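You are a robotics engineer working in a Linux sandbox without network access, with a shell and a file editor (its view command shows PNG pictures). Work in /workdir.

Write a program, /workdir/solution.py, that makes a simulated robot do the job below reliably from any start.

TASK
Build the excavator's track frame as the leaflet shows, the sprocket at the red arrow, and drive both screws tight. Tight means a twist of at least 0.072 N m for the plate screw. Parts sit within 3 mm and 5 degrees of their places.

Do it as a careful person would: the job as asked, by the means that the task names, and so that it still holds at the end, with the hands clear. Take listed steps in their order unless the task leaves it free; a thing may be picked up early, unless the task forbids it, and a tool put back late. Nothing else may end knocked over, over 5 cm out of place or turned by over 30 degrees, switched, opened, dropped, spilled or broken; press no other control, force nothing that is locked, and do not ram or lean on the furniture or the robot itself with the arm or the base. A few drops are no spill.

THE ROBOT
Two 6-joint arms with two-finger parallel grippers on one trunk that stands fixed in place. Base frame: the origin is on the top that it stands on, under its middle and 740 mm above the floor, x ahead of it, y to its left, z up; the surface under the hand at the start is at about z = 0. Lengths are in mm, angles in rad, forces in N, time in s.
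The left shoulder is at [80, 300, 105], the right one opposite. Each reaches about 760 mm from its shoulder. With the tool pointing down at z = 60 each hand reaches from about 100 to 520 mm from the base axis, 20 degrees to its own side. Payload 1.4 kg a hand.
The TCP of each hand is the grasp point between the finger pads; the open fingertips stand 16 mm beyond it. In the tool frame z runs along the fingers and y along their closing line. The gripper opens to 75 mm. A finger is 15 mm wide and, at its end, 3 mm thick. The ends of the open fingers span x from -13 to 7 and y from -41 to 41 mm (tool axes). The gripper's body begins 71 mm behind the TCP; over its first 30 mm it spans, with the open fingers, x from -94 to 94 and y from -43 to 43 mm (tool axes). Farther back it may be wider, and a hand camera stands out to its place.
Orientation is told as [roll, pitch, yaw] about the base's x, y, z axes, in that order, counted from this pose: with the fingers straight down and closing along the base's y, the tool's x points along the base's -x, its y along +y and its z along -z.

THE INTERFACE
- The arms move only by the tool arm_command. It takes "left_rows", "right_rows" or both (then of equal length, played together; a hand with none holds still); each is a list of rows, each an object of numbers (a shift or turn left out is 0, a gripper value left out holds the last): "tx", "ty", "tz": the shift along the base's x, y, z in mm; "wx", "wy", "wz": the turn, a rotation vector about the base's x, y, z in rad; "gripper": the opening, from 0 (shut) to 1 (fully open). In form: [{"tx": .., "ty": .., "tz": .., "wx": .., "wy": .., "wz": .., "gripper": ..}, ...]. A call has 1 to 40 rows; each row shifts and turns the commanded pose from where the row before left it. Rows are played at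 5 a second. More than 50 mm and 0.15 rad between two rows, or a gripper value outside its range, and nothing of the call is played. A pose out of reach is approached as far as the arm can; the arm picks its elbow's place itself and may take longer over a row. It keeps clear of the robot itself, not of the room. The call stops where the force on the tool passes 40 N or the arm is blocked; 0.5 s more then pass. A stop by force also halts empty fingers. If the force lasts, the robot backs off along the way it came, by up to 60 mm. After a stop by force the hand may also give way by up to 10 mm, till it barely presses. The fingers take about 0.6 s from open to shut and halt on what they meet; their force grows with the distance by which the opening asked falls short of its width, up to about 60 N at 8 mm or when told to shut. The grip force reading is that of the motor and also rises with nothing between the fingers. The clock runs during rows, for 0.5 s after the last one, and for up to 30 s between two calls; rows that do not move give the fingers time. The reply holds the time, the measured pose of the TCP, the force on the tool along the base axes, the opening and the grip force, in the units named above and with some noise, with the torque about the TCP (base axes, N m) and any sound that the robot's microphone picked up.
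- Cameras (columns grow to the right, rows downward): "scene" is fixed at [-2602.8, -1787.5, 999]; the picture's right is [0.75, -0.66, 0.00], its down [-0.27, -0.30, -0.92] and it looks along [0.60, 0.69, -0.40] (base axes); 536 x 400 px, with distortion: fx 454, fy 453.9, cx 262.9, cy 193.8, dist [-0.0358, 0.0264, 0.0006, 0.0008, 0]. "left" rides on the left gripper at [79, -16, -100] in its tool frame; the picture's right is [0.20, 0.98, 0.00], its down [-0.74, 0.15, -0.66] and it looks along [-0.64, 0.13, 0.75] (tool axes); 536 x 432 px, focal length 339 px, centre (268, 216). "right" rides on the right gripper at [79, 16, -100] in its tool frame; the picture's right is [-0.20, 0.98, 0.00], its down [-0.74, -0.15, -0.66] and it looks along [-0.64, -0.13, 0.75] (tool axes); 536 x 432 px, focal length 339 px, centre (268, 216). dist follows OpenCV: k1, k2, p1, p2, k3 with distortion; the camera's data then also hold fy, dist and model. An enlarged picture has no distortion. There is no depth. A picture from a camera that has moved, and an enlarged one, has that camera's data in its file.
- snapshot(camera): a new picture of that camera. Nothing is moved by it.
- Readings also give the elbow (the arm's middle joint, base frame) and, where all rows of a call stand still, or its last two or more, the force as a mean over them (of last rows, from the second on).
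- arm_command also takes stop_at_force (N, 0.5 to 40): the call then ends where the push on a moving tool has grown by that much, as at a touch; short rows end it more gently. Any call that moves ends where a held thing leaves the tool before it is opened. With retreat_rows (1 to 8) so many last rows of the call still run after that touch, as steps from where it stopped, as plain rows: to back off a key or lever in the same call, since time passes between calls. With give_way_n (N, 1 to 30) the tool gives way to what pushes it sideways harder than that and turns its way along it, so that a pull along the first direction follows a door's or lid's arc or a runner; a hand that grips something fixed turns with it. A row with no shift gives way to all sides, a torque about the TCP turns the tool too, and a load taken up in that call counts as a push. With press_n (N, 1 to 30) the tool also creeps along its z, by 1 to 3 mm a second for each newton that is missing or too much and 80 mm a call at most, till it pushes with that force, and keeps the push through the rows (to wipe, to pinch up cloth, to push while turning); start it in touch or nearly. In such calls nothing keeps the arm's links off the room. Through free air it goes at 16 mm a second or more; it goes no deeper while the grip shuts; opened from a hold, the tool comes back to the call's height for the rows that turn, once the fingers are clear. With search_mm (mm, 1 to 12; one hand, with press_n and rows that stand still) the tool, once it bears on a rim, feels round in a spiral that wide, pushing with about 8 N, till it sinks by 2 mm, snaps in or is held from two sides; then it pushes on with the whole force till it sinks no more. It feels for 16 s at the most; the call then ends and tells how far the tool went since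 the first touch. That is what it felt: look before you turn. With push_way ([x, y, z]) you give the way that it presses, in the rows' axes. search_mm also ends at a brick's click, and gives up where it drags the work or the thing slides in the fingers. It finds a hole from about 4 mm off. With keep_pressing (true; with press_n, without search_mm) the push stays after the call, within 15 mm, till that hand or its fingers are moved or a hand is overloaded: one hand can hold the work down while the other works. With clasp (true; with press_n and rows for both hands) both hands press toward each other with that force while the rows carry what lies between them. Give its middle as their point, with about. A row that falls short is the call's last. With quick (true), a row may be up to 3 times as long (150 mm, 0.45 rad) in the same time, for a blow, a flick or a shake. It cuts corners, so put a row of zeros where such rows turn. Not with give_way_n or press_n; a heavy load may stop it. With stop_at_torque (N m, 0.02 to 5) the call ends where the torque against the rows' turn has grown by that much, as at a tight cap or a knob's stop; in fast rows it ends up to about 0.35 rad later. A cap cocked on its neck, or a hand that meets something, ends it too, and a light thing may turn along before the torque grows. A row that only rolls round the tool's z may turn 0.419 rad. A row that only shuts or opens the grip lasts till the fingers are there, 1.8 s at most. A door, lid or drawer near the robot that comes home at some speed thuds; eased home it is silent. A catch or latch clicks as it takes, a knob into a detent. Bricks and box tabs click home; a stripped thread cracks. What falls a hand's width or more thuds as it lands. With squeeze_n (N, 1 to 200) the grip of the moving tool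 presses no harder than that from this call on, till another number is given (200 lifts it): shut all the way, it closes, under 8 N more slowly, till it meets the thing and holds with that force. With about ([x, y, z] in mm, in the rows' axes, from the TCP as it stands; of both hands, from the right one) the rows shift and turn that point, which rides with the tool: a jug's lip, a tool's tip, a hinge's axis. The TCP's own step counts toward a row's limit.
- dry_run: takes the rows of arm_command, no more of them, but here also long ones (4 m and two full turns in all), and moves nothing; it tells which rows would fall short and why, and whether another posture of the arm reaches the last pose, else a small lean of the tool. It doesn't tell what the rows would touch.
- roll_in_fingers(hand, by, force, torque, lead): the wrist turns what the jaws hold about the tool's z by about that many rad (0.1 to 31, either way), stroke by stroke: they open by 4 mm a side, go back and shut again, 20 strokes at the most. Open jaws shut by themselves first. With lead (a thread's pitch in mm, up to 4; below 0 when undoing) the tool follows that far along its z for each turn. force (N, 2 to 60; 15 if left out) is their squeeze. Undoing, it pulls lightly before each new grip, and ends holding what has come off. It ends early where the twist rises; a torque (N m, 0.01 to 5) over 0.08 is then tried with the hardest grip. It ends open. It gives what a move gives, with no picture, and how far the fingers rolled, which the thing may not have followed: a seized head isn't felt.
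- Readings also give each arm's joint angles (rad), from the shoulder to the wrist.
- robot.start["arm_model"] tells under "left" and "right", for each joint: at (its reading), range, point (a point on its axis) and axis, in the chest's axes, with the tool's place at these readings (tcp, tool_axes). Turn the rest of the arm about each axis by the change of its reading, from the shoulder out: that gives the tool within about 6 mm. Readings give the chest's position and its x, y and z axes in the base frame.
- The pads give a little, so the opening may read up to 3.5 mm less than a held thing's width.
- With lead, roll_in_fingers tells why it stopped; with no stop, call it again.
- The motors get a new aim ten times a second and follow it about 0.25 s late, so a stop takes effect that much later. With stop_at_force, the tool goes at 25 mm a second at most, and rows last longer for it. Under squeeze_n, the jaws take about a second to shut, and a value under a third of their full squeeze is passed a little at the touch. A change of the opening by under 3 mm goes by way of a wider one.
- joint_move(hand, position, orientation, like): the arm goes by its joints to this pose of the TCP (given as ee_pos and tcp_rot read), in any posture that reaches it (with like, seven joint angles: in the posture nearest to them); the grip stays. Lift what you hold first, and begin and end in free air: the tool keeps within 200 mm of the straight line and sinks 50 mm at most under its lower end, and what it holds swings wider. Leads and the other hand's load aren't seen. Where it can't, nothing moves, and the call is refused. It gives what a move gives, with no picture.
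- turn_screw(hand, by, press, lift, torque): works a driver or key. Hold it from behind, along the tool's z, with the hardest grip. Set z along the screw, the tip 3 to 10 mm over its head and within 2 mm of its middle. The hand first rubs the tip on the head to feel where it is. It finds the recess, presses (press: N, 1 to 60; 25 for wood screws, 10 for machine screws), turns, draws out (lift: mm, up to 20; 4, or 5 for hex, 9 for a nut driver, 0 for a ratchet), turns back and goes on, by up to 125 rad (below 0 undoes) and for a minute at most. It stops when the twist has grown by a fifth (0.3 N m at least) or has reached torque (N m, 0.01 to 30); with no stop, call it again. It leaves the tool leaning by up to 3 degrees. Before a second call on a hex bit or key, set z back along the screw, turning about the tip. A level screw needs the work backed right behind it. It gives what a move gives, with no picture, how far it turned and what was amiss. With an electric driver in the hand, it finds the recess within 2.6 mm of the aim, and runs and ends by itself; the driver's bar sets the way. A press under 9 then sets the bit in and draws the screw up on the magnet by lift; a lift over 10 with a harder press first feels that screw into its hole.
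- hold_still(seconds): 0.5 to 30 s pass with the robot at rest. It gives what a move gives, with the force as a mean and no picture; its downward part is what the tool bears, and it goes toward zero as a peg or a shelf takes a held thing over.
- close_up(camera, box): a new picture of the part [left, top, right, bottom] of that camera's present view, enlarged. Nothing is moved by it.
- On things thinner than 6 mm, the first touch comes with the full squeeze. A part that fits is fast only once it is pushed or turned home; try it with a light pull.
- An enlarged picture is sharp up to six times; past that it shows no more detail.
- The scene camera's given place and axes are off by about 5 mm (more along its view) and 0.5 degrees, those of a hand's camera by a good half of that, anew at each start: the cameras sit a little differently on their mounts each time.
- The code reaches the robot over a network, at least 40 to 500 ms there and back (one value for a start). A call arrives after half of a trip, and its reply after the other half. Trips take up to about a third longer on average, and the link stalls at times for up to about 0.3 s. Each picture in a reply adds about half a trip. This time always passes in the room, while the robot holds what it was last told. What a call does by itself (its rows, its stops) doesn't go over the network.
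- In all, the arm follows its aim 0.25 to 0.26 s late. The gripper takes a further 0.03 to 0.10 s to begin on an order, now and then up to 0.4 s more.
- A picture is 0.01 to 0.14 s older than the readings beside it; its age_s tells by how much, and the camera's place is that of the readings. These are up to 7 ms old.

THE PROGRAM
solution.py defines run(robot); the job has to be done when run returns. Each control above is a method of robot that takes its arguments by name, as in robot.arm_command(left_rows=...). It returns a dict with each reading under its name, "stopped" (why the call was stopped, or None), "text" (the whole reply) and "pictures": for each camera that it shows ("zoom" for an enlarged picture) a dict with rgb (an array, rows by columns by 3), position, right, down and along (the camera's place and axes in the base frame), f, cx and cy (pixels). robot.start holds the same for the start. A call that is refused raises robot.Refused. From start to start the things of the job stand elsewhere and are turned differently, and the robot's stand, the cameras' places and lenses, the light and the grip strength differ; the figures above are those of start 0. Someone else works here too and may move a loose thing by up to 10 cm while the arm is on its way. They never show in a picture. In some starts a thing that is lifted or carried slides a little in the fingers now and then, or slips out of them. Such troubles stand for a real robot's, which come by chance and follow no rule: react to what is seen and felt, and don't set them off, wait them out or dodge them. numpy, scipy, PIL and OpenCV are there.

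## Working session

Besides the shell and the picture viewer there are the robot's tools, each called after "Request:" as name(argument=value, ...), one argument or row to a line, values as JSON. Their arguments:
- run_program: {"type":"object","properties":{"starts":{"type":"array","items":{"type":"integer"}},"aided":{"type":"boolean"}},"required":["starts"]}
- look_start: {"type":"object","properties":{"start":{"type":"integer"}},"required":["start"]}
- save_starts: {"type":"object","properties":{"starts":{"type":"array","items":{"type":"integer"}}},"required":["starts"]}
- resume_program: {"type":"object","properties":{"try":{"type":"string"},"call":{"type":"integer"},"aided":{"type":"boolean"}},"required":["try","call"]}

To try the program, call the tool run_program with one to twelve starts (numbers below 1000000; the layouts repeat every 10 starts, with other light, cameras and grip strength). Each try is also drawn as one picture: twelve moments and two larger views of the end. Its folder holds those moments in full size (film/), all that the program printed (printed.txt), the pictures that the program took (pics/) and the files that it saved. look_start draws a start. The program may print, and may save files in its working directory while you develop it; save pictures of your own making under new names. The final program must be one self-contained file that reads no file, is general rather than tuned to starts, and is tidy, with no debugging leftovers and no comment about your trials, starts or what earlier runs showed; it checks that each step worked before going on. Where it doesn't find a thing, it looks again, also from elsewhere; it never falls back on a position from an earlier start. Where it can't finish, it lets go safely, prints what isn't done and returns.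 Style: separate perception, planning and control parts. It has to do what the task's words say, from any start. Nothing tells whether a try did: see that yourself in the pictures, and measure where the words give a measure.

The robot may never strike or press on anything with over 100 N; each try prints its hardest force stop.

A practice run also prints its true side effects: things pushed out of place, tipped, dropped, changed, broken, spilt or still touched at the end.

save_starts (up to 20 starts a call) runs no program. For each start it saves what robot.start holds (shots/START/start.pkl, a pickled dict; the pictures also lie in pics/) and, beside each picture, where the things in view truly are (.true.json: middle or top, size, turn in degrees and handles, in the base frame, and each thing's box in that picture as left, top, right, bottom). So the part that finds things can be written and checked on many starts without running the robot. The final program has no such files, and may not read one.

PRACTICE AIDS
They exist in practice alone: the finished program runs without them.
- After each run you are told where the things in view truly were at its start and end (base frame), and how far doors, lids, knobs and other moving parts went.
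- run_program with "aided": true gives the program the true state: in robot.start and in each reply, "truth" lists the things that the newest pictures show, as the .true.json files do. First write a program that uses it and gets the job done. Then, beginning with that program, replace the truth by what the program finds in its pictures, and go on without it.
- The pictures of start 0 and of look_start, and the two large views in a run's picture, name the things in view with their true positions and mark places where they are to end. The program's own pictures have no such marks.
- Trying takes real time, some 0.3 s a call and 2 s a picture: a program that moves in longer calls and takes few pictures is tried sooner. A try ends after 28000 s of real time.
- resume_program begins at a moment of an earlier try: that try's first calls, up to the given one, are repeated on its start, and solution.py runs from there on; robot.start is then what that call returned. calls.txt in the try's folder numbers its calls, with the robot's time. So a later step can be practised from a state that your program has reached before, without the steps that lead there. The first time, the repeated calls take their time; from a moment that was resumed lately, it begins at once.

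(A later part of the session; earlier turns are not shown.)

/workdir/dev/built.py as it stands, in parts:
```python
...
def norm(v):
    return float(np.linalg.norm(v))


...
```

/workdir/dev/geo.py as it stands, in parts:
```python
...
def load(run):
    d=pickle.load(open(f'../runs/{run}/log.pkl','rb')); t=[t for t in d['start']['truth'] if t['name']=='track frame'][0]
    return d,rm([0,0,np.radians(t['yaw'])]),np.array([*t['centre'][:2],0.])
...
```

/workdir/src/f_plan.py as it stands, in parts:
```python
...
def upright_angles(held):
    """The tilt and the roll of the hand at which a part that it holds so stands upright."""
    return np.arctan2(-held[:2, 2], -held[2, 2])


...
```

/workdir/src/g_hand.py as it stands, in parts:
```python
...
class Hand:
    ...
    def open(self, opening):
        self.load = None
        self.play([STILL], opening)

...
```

```bash
cd /workdir/runs; grep -n "== " 051_start53/trace.txt | cut -c1-100; awk '/== 12/,/UNDONE/' 051_start53/trace.txt | cut -c1-190 | head -70
```

```text
1:== 0 finding the frame and the parts call 0 sim 0.0 real 0
34:== 1 fitting part 1 (axle bush) call 149 sim 183.3 real 278
48:== 2 fitting part 2 (axle bush) call 211 sim 263.3 real 360
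62:== 3 fitting part 3 (drive sprocket) call 288 sim 350.4 real 457
76:== 4 fitting part 4 (idler wheel) call 362 sim 436.2 real 560
101:== 5 fitting part 5 (track roller) call 464 sim 556.4 real 693
115:== 6 fitting part 6 (track roller) call 531 sim 629.5 real 774
143:== 7 fitting part 7 (track roller) call 647 sim 772.5 real 924
157:== 8 fitting part 8 (track roller) call 720 sim 851.0 real 1020
171:== 9 fitting part 9 (carrier roller) call 787 sim 928.9 real 1108
185:== 10 fitting part 10 (carrier roller) call 871 sim 1010.7 real 1209
199:== 11 laying the side plate on call 938 sim 1079.6 real 1286
210:== 12 setting screw 1 call 1003 sim 1154.8 real 1377
327:== 13 setting screw 2 call 1487 sim 1716.0 real 2069
== 12 setting screw 1 call 1003 sim 1154.8 real 1377
    route DIRECT 16 right [ 512. -209.    7.] lies False pick q [ 0.29  0.74  1.21  1.22  1.59 -1.98] yaw 131 gap 48 merit 18+15 tilt 0.00 put q [0.88 0.02 2.1  1.06 1.59 0.01] gap 6 at [ 19
[159]    fit_lying plate screw [ 510.3 -207.1   -1.9] lean 0.2 yaw 0.1 share 0.95 n 125
[160]    fit_lying plate screw [ 510.  -206.6   -1.4] lean 0.1 yaw 0.1 share 0.79 n 106
    lower left -1.7 miss [ 0.  -0.1  1.7] F 1.4
    grip opening 7.6
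[161]    fit_held plate screw moved [ 1.9  0.1 -1.9] lean 1.4 share 0.74 n 64
[162]    fit_lying side plate [ 165.3 -121.4   28.9] lean 1.1 yaw 177.5 share 0.93 n 222
[163]    fit_held plate screw moved [ 0.5  0.1 -0.8] lean 0.4 share 0.75 n 66
[164]    fit_lying side plate [ 165.3 -121.6   28.7] lean 1.4 yaw 177.5 share 0.93 n 207
[165]    fit_held plate screw moved [ 0.   0.  -0.1] lean 0.7 share 0.74 n 65
[166]    fit_lying side plate [ 165.5 -121.8   29.1] lean 1.5 yaw 177.4 share 0.93 n 184
    lower left 1.5 miss [-0.1  0.5 -2. ] F 9.1
[167]    fit_held plate screw moved [ 1.8  0.6 -1.4] lean 3.2 share 0.86 n 55
[168][169]    fit_lying side plate [ 164.7 -121.4   29. ] lean 1.7 yaw 177.6 share 0.95 n 180
    fit_on_pin plate screw off [-0.2  0.3 10.8] lean 2.3 share 0.15 n 16
Setback in setting screw 1: the screw doesn't stand in its hole
[170]    find_again [ 164.7 -122.2   29.4] lean 2.4 yaw 177.4
[171][172]    identify none at [-66. -78.  10.]
[173]    identify none at [437. -58.  10.]
[174]    identify none at [ -61. -134.   10.]
[175]    identify none at [ 447. -118.   10.]
[176]    identify none at [ -57. -183.   10.]
[177]    identify none at [ -55. -215.   10.]
[178][179]    identify none at [ 485. -287.   10.]
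[180]    identify none at [437. -50.  10.]
[181]    identify none at [ 445. -115.   10.]
[182]    identify none at [ 522. -367.   10.]
[183]    identify none at [ 502. -340.   10.]
[184][185]    identify none at [-60.  82.  10.]
[186][187]    identify plate screw [ 482.4 -324.7   11.7] lean 0.0 yaw 0.0 ev 0.76
[188]    identify plate screw [ 482.4 -324.7   11.7] lean 0.0 yaw -0.0 ev 0.73
[189]    identify none at [ 555. -731.   10.]
[190]    identify none at [438. -45.  10.]
[191]    identify none at [ 444. -106.   10.]
[192]    identify plate screw [ 482.5 -324.6   11.7] lean 0.0 yaw 0.0 ev 0.72
[193]    identify none at [ 452. -138.   10.]
[194]    identify none at [ 513. -718.   10.]
[195][196]    identify plate screw [ 482.7 -324.    11.7] lean 0.1 yaw -0.0 ev 0.75
[197]    identify plate screw [ 482.6 -324.    11.8] lean 0.1 yaw 0.0 ev 0.74
[198]    identify plate screw [ 482.6 -324.    11.8] lean 0.1 yaw -0.0 ev 0.81
[199]    identify none at [ 510. -321.   10.]
[200][201][202]    identify none at [431. -33.  10.]
[203][204]    identify none at [435. -39.  10.]
[205]    identify none at [ 481. -285.   10.]
[206]    identify none at [441. -94.  10.]
[207]    identify none at [ 448. -130.   10.]
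[208]    identify none at [ 579. -283.   10.]
[209][210]    identify plate screw [ 482.5 -323.1   12. ] lean 0.0 yaw -0.0 ev 0.22
[211]    identify plate screw [ 482.3 -324.    11.9] lean 0.0 yaw -0.0 ev 0.24
[212]    identify plate screw [ 482.2 -324.    11.9] lean 0.0 yaw 0.0 ev 0.24
[213]    identify none at [ 506. -288.   10.]
[214][215]    identify none at [ 482. -286.   10.]
[216]    identify none at [ 667. -554.   10.]
[217]    identify plate screw [ 482.4 -323.6   11.7] lean 0.1 yaw 0.0 ev 0.77
[218]    identify plate screw [ 482.3 -323.6   11.7] lean 0.0 yaw -0.0 ev 0.77
[219]    identify none at [ 506. -313.   10.]
[220][221]    identify none at [ 653. -393.   10.]
[222]    identify none at [ 696. -504.   10.]
[223]    identify none at [ 233. -724.   10.]
[224]    identify none at [ 726. -304.   10.]
[225]    identify none at [ 586. -411.   10.]
[226]  prepare left
[227][228][229][230][231][232]    learn [0.6 1.2 0.7 1.1 0.9 0.6] [] base [ 9.  -0.9 -0. ]
[233][234][235][236][237]    learn [0.8 1.1 0.8 1.  1.1 0.7 0.4 0.8 0.6 0.8 0.7] [] base [ 8.6  0.6 -0.5]
[238][239]    identify none at [ 441. -105.   10.]
[240]    identify none at [428. -53.  10.]
[241][242]    identify none at [ 579. -183.   10.]
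[243]    identify none at [438. -86.  10.]
[244]    identify none at [ 577. -255.   10.]
```

```bash
cd /workdir/runs; awk '/== 3/,/UNDONE/' 051_start59/trace.txt | cut -c1-230 | head -30; cat ../dev/sh.py
```

```text
== 3 fitting part 3 (drive sprocket) call 288 sim 258.1 real 397
    route DIRECT 21 right [117.  22.  11.] lies False pick q [ 1.39  0.45  1.65  1.05  1.6  -0.02] yaw 80 gap 32 merit 21+21 tilt 0.00 put q [ 0.3   0.33  1.8   1.03  1.6  -0.01] gap 20 at [ 343. -218.   38.]
[74]    fit_lying drive sprocket [116.   22.8   0.1] lean 0.2 yaw 6.8 share 0.94 n 180
[75]    fit_lying drive sprocket [116.   22.7  -0. ] lean 0.2 yaw 6.7 share 0.96 n 170
    lower left -0.8 miss [0.2 0.1 0.8] F 2.2
    grip opening 22.8
  ! right 281.0 stopped in row 11 (right hand): the held thing left the tool; the commanded pose is now the measured one ['heard: thud', 'stopped in row 11 (right hand): the held thing left the tool; the commanded pose is now the 
Setback in fitting part 3 (drive sprocket): the right arm stopped: stopped in row 11 (right hand): the held thing left the tool; the commanded pose is now the measured one
[76]    find_again [ 271.3 -118.4    0. ] lean 0.0 yaw 125.1
[77]    find_again [370.1   7.9  13.6] lean 0.1 yaw -47.2
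[78][79]    identify none at [ 518. -193.   10.]
[80]    identify none at [282. -52.  10.]
[81]    identify none at [326. 145.  10.]
[82]    identify none at [ 486. -162.   10.]
[83]    identify none at [  49. -113.   10.]
[84][85]    identify none at [387.  96.  10.]
[86]    identify none at [ 517. -193.   10.]
[87]    identify none at [420.  60.  10.]
[88]    identify none at [281. -50.  10.]
[89]    identify none at [460.  19.  10.]
[90]    identify none at [496. -19.  10.]
[91]    identify none at [ 486. -163.   10.]
[92]    identify none at [519. -44.  10.]
[93][94]    identify none at [290. -35.  10.]
[95]    identify none at [364. -32.  10.]
[96][97]    identify none at [ -96. -281.   10.]
[98]    identify none at [243. 451.  10.]
[99]    identify none at [-133. -234.   10.]
[100]    identify none at [282. 492.  10.]
[101]    identify none at [-160. -202.   10.]
import sys
from dv import *; from mont import mont
d=loadrun(sys.argv[1]); a=sys.argv[2] if len(sys.argv)>2 else ':'
n=len(d['pics']); ks=[]
for part in a.split(','):
    if ':' in part: ks+=list(range(n))[slice(*[int(x) if x else None for x in part.split(':')])]
    elif part.lstrip('-').isdigit(): ks.append(int(part)%n)
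    else: ks+=[k for k in range(n) if d['pics'][k]['tag'].startswith(part)]
cols=int(sys.argv[3]) if len(sys.argv)>3 else 4; sc=float(sys.argv[4]) if len(sys.argv)>4 else 0.7
mont([cv2.resize(rgb_of(d['pics'][k]),(536,432),interpolation=cv2.INTER_AREA) for k in ks],'/tmp/a.png',cols,sc,[f"{k} {d['pics'][k]['tag']}" for k in ks])
```

```bash
cd /workdir/dev; python sh.py 051_start53 165,166,167,168,169,170 3 0.9; cp /tmp/a.png /tmp/a53.png; python sh.py 051_start59 76,77,78,80,88,94 3 0.9; awk '/== 12/,/UNDONE/' ../runs/051_start53/trace.txt | grep -v identify | cut -c1-170 | tail -n +17 | head -40
```

```text
Setback in setting screw 1: the screw doesn't stand in its hole
[170]    find_again [ 164.7 -122.2   29.4] lean 2.4 yaw 177.4
[226]  prepare left
[227][228][229][230][231][232]    learn [0.6 1.2 0.7 1.1 0.9 0.6] [] base [ 9.  -0.9 -0. ]
[233][234][235][236][237]    learn [0.8 1.1 0.8 1.  1.1 0.7 0.4 0.8 0.6 0.8 0.7] [] base [ 8.6  0.6 -0.5]
[279][280]    route DIRECT 15 right [ 482. -324.   20.] lies False pick q [ 0.05  0.72  1.2   1.26  1.6  -1.18] yaw 72 gap 9 merit 16+14 tilt 0.00 put q [ 0.96 -0.    2.1
[281]    fit_lying plate screw [ 482.3 -323.7   10.9] lean 0.1 yaw 0.0 share 0.67 n 88
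[282]    fit_lying plate screw [ 482.5 -322.6   10.3] lean 0.1 yaw 0.0 share 0.59 n 79
    lower left -0.4 miss [-0.3 -0.   0.4] F 1.9
    grip opening 7.6
[283]    fit_held plate screw moved [ 1.6  0.5 -1.3] lean 3.0 share 0.75 n 60
[284]    fit_lying side plate [ 164.9 -121.9   29.4] lean 1.8 yaw 177.6 share 0.94 n 290
[285]    fit_held plate screw moved [ 0.3  0.  -0.4] lean 0.2 share 0.78 n 62
[286]    fit_lying side plate [ 165.6 -122.1   29.3] lean 1.0 yaw 177.5 share 0.92 n 227
[287]    fit_held plate screw moved [-0.1 -0.   0.2] lean 0.5 share 0.78 n 62
[288]    fit_lying side plate [ 165.8 -122.2   29. ] lean 1.5 yaw 177.5 share 0.93 n 238
[289]    fit_held plate screw moved [-0.2 -0.1  0.2] lean 0.5 share 0.74 n 58
[290]    fit_lying side plate [ 164.6 -121.7   29.2] lean 1.6 yaw 177.8 share 0.93 n 222
[291]    fit_held plate screw moved [-0.1 -0.1  0.2] lean 0.5 share 0.69 n 54
[292]    fit_lying side plate [ 164.7 -121.5   29.5] lean 1.7 yaw 177.8 share 0.93 n 227
[293]    fit_held plate screw moved [-0.  -0.   0.1] lean 0.2 share 0.73 n 58
[294]    fit_lying side plate [ 165.1 -121.8   29.3] lean 1.7 yaw 177.7 share 0.93 n 225
    lower left 0.3 miss [-0.  -0.7 -0.3] F 7.0
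[295]    fit_held plate screw moved [ 1.6  0.2 -0.9] lean 3.2 share 0.81 n 50
[296][297]    fit_lying side plate [ 164.4 -121.3   29.3] lean 1.6 yaw 177.7 share 0.87 n 205
    fit_on_pin plate screw off [ 0.1 -0.1  4.7] lean 2.3 share 0.77 n 82
== 13 setting screw 2 call 1487 sim 1716.0 real 2069
[389][390]Setback in setting screw 2: no plate screw is to be seen
[391]    find_again [ 164.1 -121.2   29.2] lean 2.3 yaw 177.6
[482][483]Setback in setting screw 2: no plate screw is to be seen
[484]    find_again [ 164.6 -121.4   29.2] lean 2.3 yaw 177.4
[579][580]Setback in setting screw 2: no plate screw is to be seen
UNDONE ['setting screw 2', 'driving screw 1', 'driving screw 2', 'trying screw 1 once more'] sim 2621.0 real 3193
```

View /tmp/a53.png

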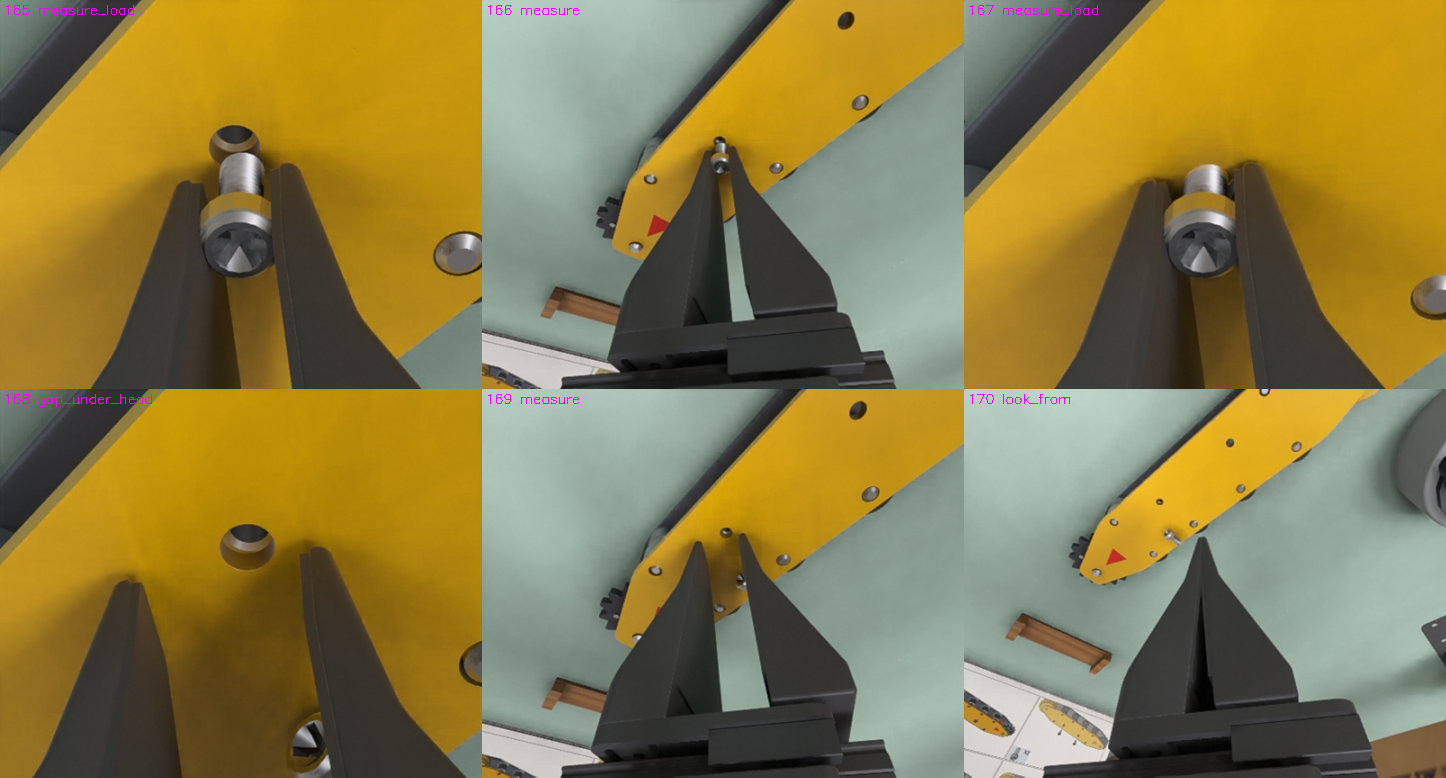

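View /tmp/a.png

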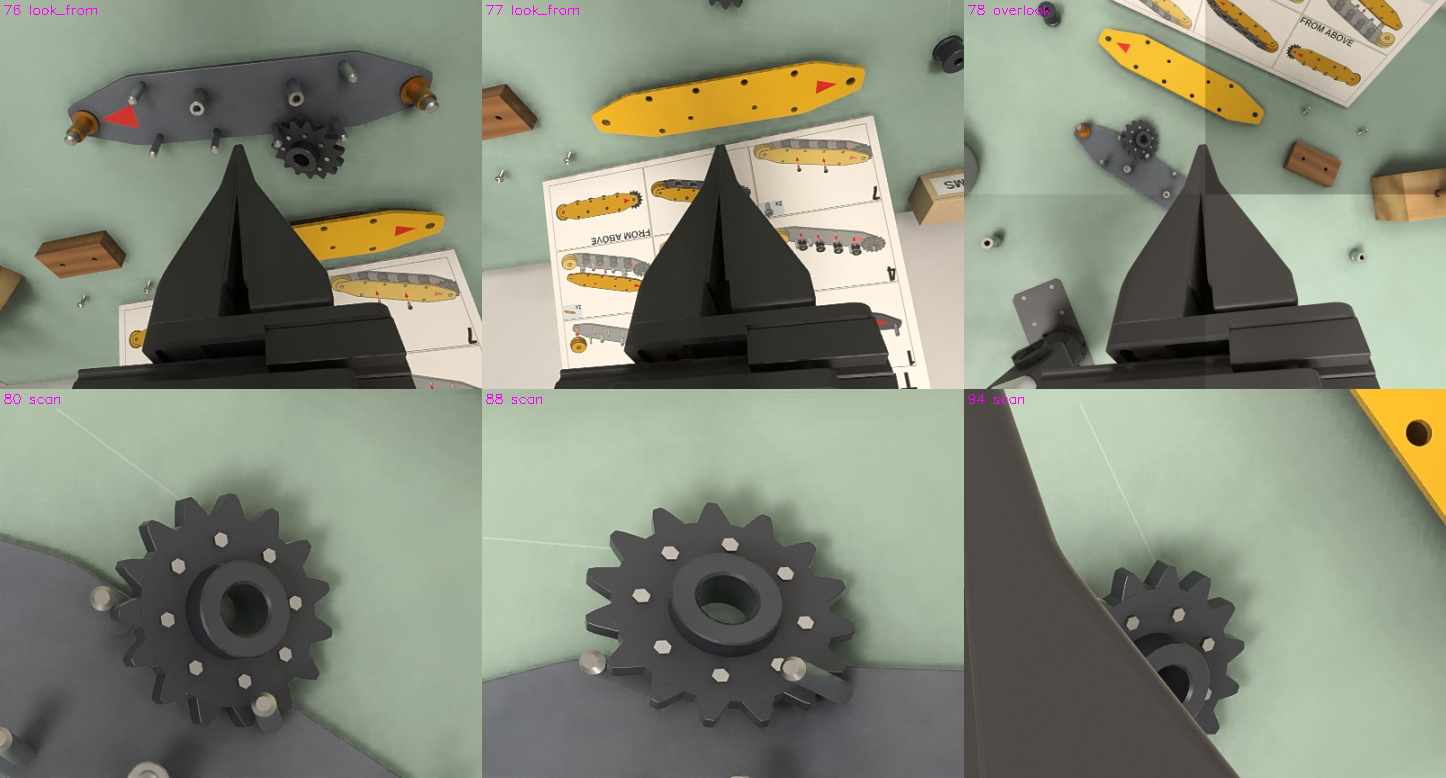

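```bash
cd /workdir/dev; cat ../src/b_shapes.py | sed -n 1,300p; tail -n +230 ../src/d_fit.py | head -8
```

```text
from a_geometry import *
# ======================================================================================================
# The known shapes: the edges that a camera sees of each, and the solids with which it hides other things
# ======================================================================================================


def line_edge(a, b, count, inset=0.0):
    """Points along a straight edge, each with its tangent: rows of six numbers."""
    a, b = np.array(a, float), np.array(b, float)
    along = unit(b - a)
    steps = inset + (norm(b - a) - 2 * inset) * (np.arange(count) + 0.5) / count
    return np.hstack([a + steps[:, None] * along, np.tile(along, (count, 1))])


def circle_edge(x, y, z, radius, count):
    angle = 2 * np.pi * (np.arange(count) + 0.5) / count
    c, s, zero = np.cos(angle), np.sin(angle), np.zeros(count)
    return np.column_stack([x + radius * c, y + radius * s, z + zero, -s, c, zero])


@dataclass
class Cylinder:
    radius: float
    bottom: float
    top: float
    x: float = 0.0
    y: float = 0.0

    @property
    def hull(self):
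        return np.vstack([circle_edge(self.x, self.y, z, self.radius, 16)[:, :3] for z in (self.bottom, self.top)])

    def hides(self, points, eye, margin):
        rays = eye - points
        rise = np.where(np.abs(rays[:, 2]) < 1e-6, 1e-6, rays[:, 2])
        ends = (np.array([[self.bottom - margin], [self.top + margin]]) - points[:, 2]) / rise
        first, last = np.maximum(ends.min(0), 0), np.minimum(ends.max(0), 1)
        offset = points[:, :2] - (self.x, self.y)
        nearest = -(offset * rays[:, :2]).sum(1) / np.maximum((rays[:, :2] ** 2).sum(1), 1e-9)
        closest = offset + rays[:, :2] * np.clip(nearest, first, np.maximum(first, last))[:, None]
        return (first < last) & (np.linalg.norm(closest, axis=1) < self.radius + margin)


class Convex:
    def __init__(self, corners):
        self.corners = np.array(corners, float)
        self.planes = np.unique(ConvexHull(self.corners).equations.round(6), axis=0)

    @classmethod
    def box(cls, xs, ys, zs):
        return cls(list(itertools.product(xs, ys, zs)))

    def distance(self, points):
        """A lower bound of the distance from the solid; negative inside."""
        return (points @ self.planes[:, :3].T + self.planes[:, 3]).max(-1)

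    def hides(self, points, eye, margin):
        start = points @ self.planes[:, :3].T + self.planes[:, 3] - margin
        slope = (eye - points) @ self.planes[:, :3].T
        crossing = -start / np.where(np.abs(slope) < 1e-9, 1e-9, slope)
        first = np.where(slope < -1e-9, crossing, 0).max(1)
        last = np.where(slope > -1e-9, crossing, 1).min(1)
        return np.maximum(first, 0) < np.minimum(last, 1)


def unhidden(edges, eye, solids, margin):
    seen = np.ones(len(edges), bool)
    for solid in solids:
        seen &= ~solid.hides(edges[:, :3], eye, margin)
    return seen


def prism_edges(sides, bottom, top, eye, spacing, inset):
    """The silhouette of upright walls, each given by its two corners in counterclockwise order."""
    edges = []
    for a, b in sides:
        facing = np.dot(eye[:2] - a, (b[1] - a[1], a[0] - b[0])) > 0
        z = bottom if facing else top
        edges.append(line_edge((*a, z), (*b, z), int(norm(b - a) / spacing) + 1, inset))
    return edges


class Turned:
    """A part made on a lathe, standing on its z axis.

    steps are its stacked cylinders and marks further circles on its top; held with the fingertips at grip_level
    it is grip_width wide.  Fallen over, it rests on the two rims (radius, z) of rests_on; let go with a lean
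    of up to safe_lean, it rights itself.
    """
    turns = (0.0,)

    def __init__(self, name, steps, marks, grip_level, grip_width, rests_on=None):
        self.name, self.marks, self.rests_on = name, marks, rests_on
        self.grip_level, self.grip_width = grip_level, grip_width
        self.solids = [Cylinder(*step) for step in steps]
        self.radius = max(solid.radius for solid in self.solids)
        self.height = max(z for _, z in marks)
        self.safe_lean = 0.3 if self.solids[0].radius > 5 else 0.0

    @property
    def hull(self):
        return Cylinder(self.radius, 0, self.height).hull

    @property
    def lying(self):
        """Its pose when it has fallen over along x, or None for a part that doesn't stay so."""
        if self.rests_on is None:
            return None
        (low_radius, low), (high_radius, high) = self.rests_on
        rotation = turn((0, np.arctan2(high - low, high_radius - low_radius), 0))
        return pose(-(rotation @ (low_radius, 0, low))[2] * UP, rotation)

    def round_edges(self, eye, solids):
        edges = [circle_edge(0, 0, z, radius, 24) for radius, z in self.marks]
        radii = [0] + [solid.radius for solid in solids] + [0]
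        for below, solid, above in zip(radii, solids, radii[2:]):
            count = 36 if solid.radius < 20 else 56
            edges += [circle_edge(0, 0, z, solid.radius, count)
                      for z, neighbour in ((solid.bottom, below), (solid.top, above)) if neighbour < solid.radius]
            graze = np.arccos(min(1.0, solid.radius / max(norm(eye[:2]), 1e-6)))
            for side in (-graze, graze):
                foot = heading(np.arctan2(eye[1], eye[0]) + side) * solid.radius
                edges.append(line_edge(foot + solid.bottom * UP, foot + solid.top * UP,
                                       int(round(solid.top - solid.bottom)) // 2 + 1))
        return edges

    def edges(self, eye):
        edges = np.vstack(self.round_edges(eye, self.solids))
        return edges[unhidden(edges, eye, self.solids, -0.08)]


class Sprocket(Turned):
    turns = np.radians(np.arange(-12, 12, 2.4))
    tooth = np.array([(23.5, -3.4), (29, -1.1), (29, 1.1), (23.5, 3.4)])

    def __init__(self):
        super().__init__("drive sprocket", [(23, 5, 11), (12, 11, 19.5)], [(6.95, 20), (6.25, 19.3)], 14, 24)
        self.radius = 29.0
        teeth = [self.tooth @ turn(UP * angle)[:2, :2] for angle in np.radians(np.arange(0, 360, 24))]
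        self.sides = [side for tooth in teeth for side in zip(tooth, tooth[1:])]

    def edges(self, eye):
        edges = np.vstack(self.round_edges(eye, self.solids[1:]) + prism_edges(self.sides, 5, 10.8, eye, 2.5, 0.3))
        return edges[unhidden(edges, eye, self.solids, -0.08)]


BUSH = Turned("axle bush", [(9.5, 0, 3), (6, 3, 22.2)], [(4.75, 23), (4.2, 22.45)], 9, 12, [(9.5, 3), (6, 22.2)])
TRACK_ROLLER = Turned("track roller", [(12, 0.4, 2.9), (10.2, 2.9, 20), (12, 20, 22.5)], [(4, 23), (3.3, 22.3)],
                      10, 24, [(12, 0.4), (12, 22.5)])
CARRIER_ROLLER = Turned("carrier roller", [(8, 0.4, 8), (7, 8, 15), (8, 15, 22.5)], [(7.5, 23), (4, 23), (3.3, 22.3)],
                        10, 16, [(8, 0.4), (8, 22.5)])
IDLER = Turned("idler wheel", [(24, 0.4, 7), (26.5, 7, 13), (24, 13, 19.6)], [(6.95, 20), (6.25, 19.3)], 4, 53)
SPROCKET = Sprocket()
SCREW = Turned("plate screw", [(2.5, 0.5, 12), (4.6, 12, 14.8)], [(3.7, 15.7), (2.9, 15.7)], 9.5, 9,
               [(2.5, 0.5), (4.6, 12)])
SLIM_PARTS = [BUSH, TRACK_ROLLER, CARRIER_ROLLER]
PARTS = SLIM_PARTS + [IDLER, SPROCKET, SCREW]

OUTLINE = np.array([(-88, -28), (88, -28), (134, -13), (134, 9), (80, 28), (-80, 28), (-134, 9), (-134, -13)], float)
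ARROW = np.array([(-111, -2), (-83.5, -12), (-83.5, 8)])
AXLES = [(-122, -2), (122, -2)]
TRACK_PINS = [(-69, -21), (-23, -21), (23, -21), (69, -21)]
CARRIER_PINS = [(-70, 21), (70, 21)]
POSTS = [(-30, 10), (36, 10)]
REST_LEVEL, BLOCK_LEVEL, PLATE_WIDTH = 14.0, 12.0, 56.0
SCREW_LENGTH, SCREW_PITCH, SCREW_TRAVEL = 12.0, 0.8, 5.0
SHEET, FLANGE, POST_TOP, PIN_TOP, AXLE_TOP, PLATE_THICKNESS = 5.0, 3.0, 29.0, 33.2, 36.0, 4.0


def sheet_rim(spacing):
    """Points around the outline of frame and side plate."""
    corners = np.column_stack([OUTLINE, np.zeros(len(OUTLINE))])
    return np.vstack([line_edge(a, b, int(norm(b - a) / spacing) + 1)[:, :3]
                      for a, b in zip(corners, np.roll(corners, -1, 0))])


def sheet_edges(eye, bottom, top, face):
    """The outline that frame and side plate share, and the red arrow on the face of both."""
    edges = prism_edges(zip(OUTLINE, np.roll(OUTLINE, -1, 0)), bottom, top, eye, 3.5, 5)
    return edges + [line_edge((*a, face), (*b, face), 10, 2.5) for a, b in zip(ARROW, np.roll(ARROW, -1, 0))]


def sheet_hull(top):
    return np.array([(*corner, z) for corner in OUTLINE for z in (0, top)])


class Frame:
    """The track frame, with the parts on it that hide some of its edges."""
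    name, radius = "track frame", 134.0
    pins = ([Cylinder(4.0, SHEET, 34.7, *at) for at in AXLES]
            + [Cylinder(2.95, SHEET, 31.95, *at) for at in TRACK_PINS + CARRIER_PINS]
            + [Cylinder(4.9, SHEET, 28.5, *at) for at in POSTS])

    def __init__(self, seats=()):
        self.parts = [Cylinder(seat.shape.radius, seat.level, seat.level + seat.shape.height, *seat.at)
                      for seat in seats]
        self.solids = self.pins + self.parts
        self.hull = np.vstack([sheet_hull(SHEET)] + [solid.hull for solid in self.solids])

    def edges(self, eye):
        sheet = np.vstack(sheet_edges(eye, 0.7, 4.7, SHEET))
        tops = np.vstack([circle_edge(pin.x, pin.y, pin.top, pin.radius, 14) for pin in self.pins]
                         + [circle_edge(*at, 28.5, 2.2, 10) for at in POSTS])
        return np.vstack([sheet[unhidden(sheet, eye, self.solids, 1.0)], tops[unhidden(tops, eye, self.parts, 0.3)]])


class Plate:
    name, radius = "side plate", 134.0
    hull = sheet_hull(PLATE_THICKNESS)
    solids = [Convex(hull)]
    holes = [(at, 4.3) for at in AXLES] + [(at, 3.4) for at in TRACK_PINS + CARRIER_PINS] + [(at, 2.8) for at in POSTS]

    def edges(self, eye):
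        rims = [circle_edge(*at, PLATE_THICKNESS, radius, 14) for at, radius in self.holes]
        return np.vstack(sheet_edges(eye, 0, PLATE_THICKNESS, PLATE_THICKNESS) + rims)


class ArmFoot:
    """The sheet by which an arm is fixed to the table, with the arm's base on it."""
    radius = 100.0

    def edges(self, eye):
        sides = [line_edge((x, -90, 3), (x, 90, 3), 40) for x in (-35, 35)]
        ends = [line_edge((-25, y, 3), (25, y, 3), 14) for y in (-100, 100)]
        holes = [circle_edge(x, y, 3, 3.3, 8) for x in (-20, 20) for y in (-90, -50, 50, 90)]
        edges = np.vstack(sides + ends + holes)
        return edges[unhidden(edges, eye, [Cylinder(42, 0, 140)], 0)]


class Fingertips:
    """The outline of the ends of both fingers when they are fully open, in the tool's frame."""
    lines = [((5, 0, 15.8), (-5.5, 0, 16), 5), ((-6, 0, 15.3), (-15, 0, 6), 8), ((5, 0, 15.6), (5, 1, 15.6), 1),
             ((5, 1.3, 16.2), (5, 2.3, 16.2), 2), ((5, 3.1, 14.8), (5, 7.5, -9), 16)]

    def edges(self, eye):
        return np.vstack([line_edge(*(np.add(end, (0, FULL_OPENING / 2, 0)) * (1, side, 1) for end in (a, b)), count)
                          for side in (-1, 1) for a, b, count in self.lines])


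FRAME, PLATE, ARM_FOOT, FINGERTIPS = Frame(), Plate(), ArmFoot(), Fingertips()
FULL_OPENING = 75.0


@dataclass(eq=False)
class Seat:
    """Where on the frame a part belongs, and the levels of its pin's top and of the tightest place on the way."""
    shape: Turned
    at: tuple
    level: float
    pin_top: float
    entry: float

    @property
    def pose(self):
        return flat_pose(*self.at, z=self.level)


@dataclass(eq=False)
class Thing:
    """A shape in its pose; evidence is the share of its edges that were seen when it was found."""
    shape: object
    pose: np.ndarray
    evidence: float = 0.0

    @property
    def hull(self):
        return apply(self.pose, self.shape.hull)

    @property
    def middle(self):
        return self.hull.mean(0)

    @property
    def column(self):
        """The upright column (x, y, radius, top) that holds it."""
        return *self.middle[:2], np.linalg.norm((self.hull - self.middle)[:, :2], axis=1).max(), self.hull[:, 2].max()

    @property
    def lies(self):
        """Whether it has fallen over."""
        return lean_of(self.pose) > 0.7


# In the leaflet's order; the first axle is the one at the red arrow.
SEATS = ([Seat(BUSH, at, SHEET, AXLE_TOP, AXLE_TOP) for at in AXLES]
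         + [Seat(shape, at, SHEET + FLANGE, AXLE_TOP, SHEET + BUSH.height)
            for shape, at in zip((SPROCKET, IDLER), AXLES)]
         + [Seat(TRACK_ROLLER, at, SHEET, PIN_TOP, PIN_TOP) for at in TRACK_PINS]
         + [Seat(CARRIER_ROLLER, at, SHEET, PIN_TOP, PIN_TOP) for at in CARRIER_PINS])


@cache
def gripper_solids(opening):
    """Both fingers, each in two pieces, and the gripper's body, in the tool's frame."""
    sections = [(16.5, -5.5, 5, 3), (6, -15, 6, 4.7), (-10, -22, 6, 8), (-58, -44, 6, 34)]
    fingers = [Convex([(x, side * (opening / 2 + y), z) for z, back, front, thick in piece
                       for x in (back, front) for y in (0, thick)])
               for side in (-1, 1) for piece in (sections[:3], sections[2:])]
    return fingers + [Convex.box((-75, 6), (-90, 90), (-100, -56))]
        fits.append(refine([view], shape, free, [0.4, 0.4, 3, 0.02, 0.02, 1], others, (1.2, 0.8, 0.8), on_axis))
        if fits[-1].share > 0.8:
            break
    return max(fits, key=lambda fit: fit.share)


def camera_mount(view):
    """The camera's pose on the tool, as a picture of the open fingertips shows it."""
```

```bash
cd /workdir/dev; cat t_tr.py; python t_tr.py 051_start53 166 169; cd ../runs; grep -h -B1 -A3 "lower left" 051_*/trace.txt | awk '/lower left/{l=$0} /fit_on_pin plate screw/{print l" || "$0}' | cut -c1-130
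```

```text
from dv import *
d=loadrun(sys.argv[1]); a,b=int(sys.argv[2]),int(sys.argv[3])
for t in d['trace']:
    if a<=t['pic']<=b: print(t['pic'],t['by'][:6].ljust(6),'cmd',t['cmd'][:3].round(1),(np.degrees(t['cmd'][3:])).round(1),'did',t['did'][:3].round(1),'pt',t['pt'].round(1),'F',t['F'])
167 settle cmd [-0.9 -1.6  0.5] [-0.4  0.4 -0. ] did [-2.1 -2.7 -0.2] pt [ 193.9 -133.9   34.3] F [-2.  -2.8 -0.7]
167 settle cmd [0.6 0.5 0.4] [ 0.2 -0.1 -0. ] did [0.9 0.5 0.8] pt [ 194.8 -133.3   35.1] F [-1.3 -1.2 -1.9]
167 insert cmd [ 0.   0.  -4.1] [0. 0. 0.] did [ 0.3 -0.2 -3. ] pt [ 195.2 -133.6   32.1] F [-0.4  0.6  2.2]
167 insert cmd [ 0.  0. -1.] [0. 0. 0.] did [-0.3 -0.2 -1.1] pt [ 194.9 -133.8   31. ] F [-0.8 -0.6  1.3]
167 lower  cmd [ 0.   0.4 -2. ] [ 0.1 -0.1  0.1] did [ 0.1  0.8 -1.4] pt [ 195.  -133.1   29.6] F [ 0.5 -0.6  2.3]
167 lower  cmd [-0.  -0.2 -2. ] [ 0.2 -0.1 -0. ] did [ 0.2 -0.6 -1. ] pt [ 195.3 -133.5   28.5] F [ 1.9  3.8 11.7]
167 lower  cmd [-0.2  0.2 -1.6] [-0.2  0.  -0.1] did [-0.1 -0.2 -0.3] pt [ 195.1 -133.7   28.3] F [ 3.2  4.7 15.5]
167 lower  cmd [-0.1  0.4 -1.4] [-0.2 -0.  -0.1] did [-0.1 -0.2 -0.3] pt [ 195.  -133.9   28. ] F [ 0.3  0.2 20.4]
167 lower  cmd [0.  0.  2.2] [0. 0. 0.] did [0.1 0.1 0.5] pt [ 195.1 -133.8   28.5] F [-2.1 -1.7  9.1]
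168 open   cmd [0. 0. 0.] [0. 0. 0.] did [ 2.4 -2.4  0.6] pt [ 199.4 -133.5   33.8] F [ 0.3  0.1 10.8]
168 line   cmd [ 0.1 -0.   6. ] [ 0. -0. -0.] did [-0.4  2.1  2.8] pt [ 198.9 -131.2   36.6] F [-2.  -4.2 -2.3]
    lower left 0.3 miss [-0.1 -0.6 -0.3] F 4.6 ||     fit_on_pin plate screw off [0.1 0.1 3.9] lean 0.9 share 0.76 n 82
    lower left 1.3 miss [ 0.8 -0.4 -1.7] F 4.2 ||     fit_on_pin plate screw off [-0.2 -0.1  3.3] lean 2.1 share 0.97 n 104
    lower left 0.3 miss [-0.2 -0.3 -0.3] F 3.8 ||     fit_on_pin plate screw off [-0.1  0.2  4.3] lean 2.6 share 0.82 n 89
    lower left -0.6 miss [-0.2 -0.5  0.6] F 1.6 ||     fit_on_pin plate screw off [-0.   0.4  3.9] lean 2.7 share 0.79 n 85
    lower left 1.5 miss [-0.1  0.5 -2. ] F 9.1 ||     fit_on_pin plate screw off [-0.2  0.3 10.8] lean 2.3 share 0.15 n 16
    lower left 0.3 miss [-0.  -0.7 -0.3] F 7.0 ||     fit_on_pin plate screw off [ 0.1 -0.1  4.7] lean 2.3 share 0.77 n 82
    lower left 0.2 miss [ 0.3 -0.7 -0.2] F -0.2 ||     fit_on_pin plate screw off [-0.3  0.2  4.6] lean 1.2 share 0.69 n 75
    lower left -0.2 miss [-0.4 -0.6  0.2] F 2.0 ||     fit_on_pin plate screw off [0.1 0.4 4.4] lean 0.7 share 0.63 n 68
    lower left 0.2 miss [-0.3 -0.6 -0.2] F 3.9 ||     fit_on_pin plate screw off [-0.   0.1  4.4] lean 2.2 share 0.82 n 89
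    lower left -0.5 miss [-0.6 -0.3  0.5] F 0.8 ||     fit_on_pin plate screw off [-0.1  0.1  4. ] lean 3.0 share 0.79 n 85
    lower left -0.1 miss [-0.5 -0.2  0.1] F 0.3 ||     fit_on_pin plate screw off [-0.1 -0.1  4.8] lean 2.3 share 0.79 n 85
    lower left 0.1 miss [-1.5  0.3 -0.1] F -0.5 ||     fit_on_pin plate screw off [-0.1  0.   4.6] lean 2.5 share 0.77 n 83
    lower left 0.2 miss [ 0.4 -1.2 -0.2] F 5.1 ||     fit_on_pin plate screw off [0.  0.2 4.3] lean 1.0 share 0.71 n 77
    lower left -0.0 miss [-0.3 -0.2  0. ] F 3.4 ||     fit_on_pin plate screw off [0.1 0.3 4.3] lean 0.9 share 0.74 n 79
    lower left 0.3 miss [-0.5 -0.2 -0.3] F 9.0 ||     fit_on_pin plate screw off [-0.1  0.3  4.7] lean 2.4 share 0.78 n 72
    lower left -0.8 miss [-0.2 -0.7  0.8] F 1.6 ||     fit_on_pin plate screw off [0.1 0.3 4.3] lean 2.9 share 0.78 n 83
    lower left 0.3 miss [-0.4 -0.  -0.3] F 12.2 ||     fit_on_pin plate screw off [0.1 0.3 4.1] lean 1.8 share 0.81 n 88
    lower left 0.3 miss [-0.8  0.2 -0.3] F 1.7 ||     fit_on_pin plate screw off [0.1 0.2 4. ] lean 2.0 share 0.79 n 85
    lower left -0.2 miss [-0.  -0.8  0.2] F 5.5 ||     fit_on_pin plate screw off [ 0.3 -0.   4.3] lean 0.4 share 0.67 n 72
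    lower left 0.6 miss [-0.5  0.2 -0.7] F 10.9 ||     fit_on_pin plate screw off [ 0.2 -0.2  4.8] lean 0.8 share 0.60 n 67
    lower left 0.4 miss [ 0.   0.2 -0.4] F 4.8 ||     fit_on_pin plate screw off [-0.2  0.3  3.8] lean 3.1 share 0.81 n 87
    lower left 0.4 miss [-0.  -0.9 -0.4] F 5.4 ||     fit_on_pin plate screw off [ 0.1 -0.   4.3] lean 2.3 share 0.83 n 89
```

```bash
cd /workdir/dev; cat > t_jut.py <<'E'
from dv import *
import glob
for f in sorted(glob.glob('/workdir/runs/05[1]*/log.pkl')+glob.glob('/workdir/runs/049*/log.pkl')):
    d=pickle.load(open(f,'rb')); P=d['pics']; out=[]
    for k,p in enumerate(P[:-1]):
        if p['load'] and p['load'][0]=='plate screw' and p['tag']=='measure_load' and P[k+1]['tag']=='gap_under_head':
            L=p['load'][1]
            j=k
            while P[j-1]['load'] and P[j-1]['load'][0]=='plate screw': j-=1
            L0=P[j]['load'][1]
            op=[t for t in d['trace'] if t['pic']==k+1 and t['by']=='open'][0]
            out.append(f"first {L0[2,3]-16:.1f} last {L[2,3]-16:.1f} x {L[0,3]:.1f} tilt {np.degrees(upright_angles(L)).round()} jump {norm(op['did'][:2]):.1f} F {op['F'][2]:.0f}")
    print(f.split('/')[3],' | '.join(out))
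E
python t_jut.py; grep -h "fit_lying plate screw" ../runs/051*/trace.txt | awk '{print $0}' | sed 's/.*\[ *[-0-9.]* *[-0-9.]* *\([-0-9.]*\) *\].*/\1/' | tr '\n' ' '
```

```text
049_start41 first 9.4 last 8.0 x 1.7 tilt [-0. -3.] jump 1.4 F 1 | first 8.2 last 7.0 x 5.9 tilt [27.  2.] jump 1.1 F 0
049_start42 first 8.4 last 7.6 x 0.4 tilt [ 1. -2.] jump 1.1 F 0 | first 9.3 last 7.4 x 0.6 tilt [-1. -0.] jump 1.2 F 1
049_start43 first 8.8 last 7.6 x 2.2 tilt [-1.  0.] jump 2.4 F 3 | first 8.3 last 7.8 x 3.0 tilt [0. 2.] jump 2.7 F 4
049_start44 first 9.5 last 7.8 x 0.6 tilt [-0. -0.] jump 0.5 F 4 | first 9.4 last 8.6 x 2.4 tilt [-0. -0.] jump 0.4 F 1
049_start45 
049_start46 first 9.7 last 9.1 x 1.1 tilt [-0.  0.] jump 0.5 F 1 | first 9.6 last 8.0 x 1.2 tilt [-0. -2.] jump 2.0 F 2
049_start47 first 9.6 last 7.7 x 2.2 tilt [0. 1.] jump 1.4 F 1 | first 7.8 last 7.1 x 0.2 tilt [-0. -0.] jump 0.9 F 3
049_start48 first 9.8 last 7.5 x 0.9 tilt [-0. -1.] jump 1.3 F 2 | first 9.4 last 6.4 x 0.9 tilt [-1.  0.] jump 2.2 F 9
049_start49 first 8.3 last 5.3 x 1.9 tilt [26. -3.] jump 2.0 F 1 | first 8.0 last 7.1 x 4.3 tilt [35.  1.] jump 0.5 F 1
049_start50 first 8.9 last 7.5 x -0.4 tilt [-0.  2.] jump 0.8 F 2 | first 9.6 last 7.7 x 0.6 tilt [-0. -2.] jump 1.5 F 2
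051_start51 first 9.2 last 7.5 x -0.1 tilt [-0. -1.] jump 0.8 F 0 | first 8.6 last 7.1 x -1.7 tilt [-18.  -2.] jump 0.7 F 2
051_start52 first 8.2 last 6.6 x 2.5 tilt [-0.  0.] jump 0.3 F 0 | first 9.4 last 8.1 x 0.2 tilt [-1. -1.] jump 0.7 F 1
051_start53 first 7.8 last 5.0 x 2.5 tilt [-0.  1.] jump 3.3 F 11 | first 9.1 last 7.1 x 2.2 tilt [-1.  2.] jump 1.5 F 0
051_start54 first 9.4 last 7.5 x 0.3 tilt [-1. -5.] jump 1.1 F 4 | first 8.8 last 8.2 x 1.1 tilt [-0. -0.] jump 0.6 F 1
051_start55 first 9.7 last 7.4 x 2.7 tilt [4. 1.] jump 1.9 F 9 | first 9.8 last 8.4 x 1.3 tilt [-1.  0.] jump 0.3 F 0
051_start56 first 9.0 last 8.2 x 2.1 tilt [-0.  1.] jump 0.4 F -1 | first 9.6 last 8.2 x 0.8 tilt [-1. -5.] jump 0.6 F 2
051_start57 first 9.6 last 7.2 x 2.0 tilt [-0. -1.] jump 2.4 F 8 | first 9.1 last 8.8 x -0.5 tilt [-0.  1.] jump 0.6 F 1
051_start58 first 8.4 last 6.5 x -0.7 tilt [-0.  0.] jump 2.0 F 9 | first 9.8 last 8.9 x -0.1 tilt [-1. -1.] jump 0.9 F 1
051_start59 
051_start60 first 8.1 last 6.3 x 2.7 tilt [-1. -1.] jump 1.0 F 11 | first 9.2 last 8.4 x 0.9 tilt [-1.  1.] jump 1.0 F 0
051_start61 first 9.8 last 8.3 x 2.2 tilt [ 4. -3.] jump 2.2 F 2 | first 9.1 last 7.7 x 5.2 tilt [27.  1.] jump 1.3 F 0
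051_start62 first 8.9 last 7.2 x 1.6 tilt [-1. -2.] jump 1.6 F 1 | first 9.6 last 7.5 x 0.5 tilt [-0.  0.] jump 0.9 F 0
-1.7 -1.4 -1.6 -2.5 -1. -1.5 -1.8 -1.3 -1.9 -1.4 10.9 10.3 -1.4 -1. -1.1 -0.9 -1.5 -1.4 -1.3 -1.4 -1. -1. 11.5 10.7 11.1 11.2 -2. -2.4 -1.8 -2.3 -1.7 -2. -1.3 -1.6 -2.3 -2.5 -1.8 -2.1 -1.7 -2.2 -2.2 -1.7 -1.4 -1.1 -1.5 -1.9 
```

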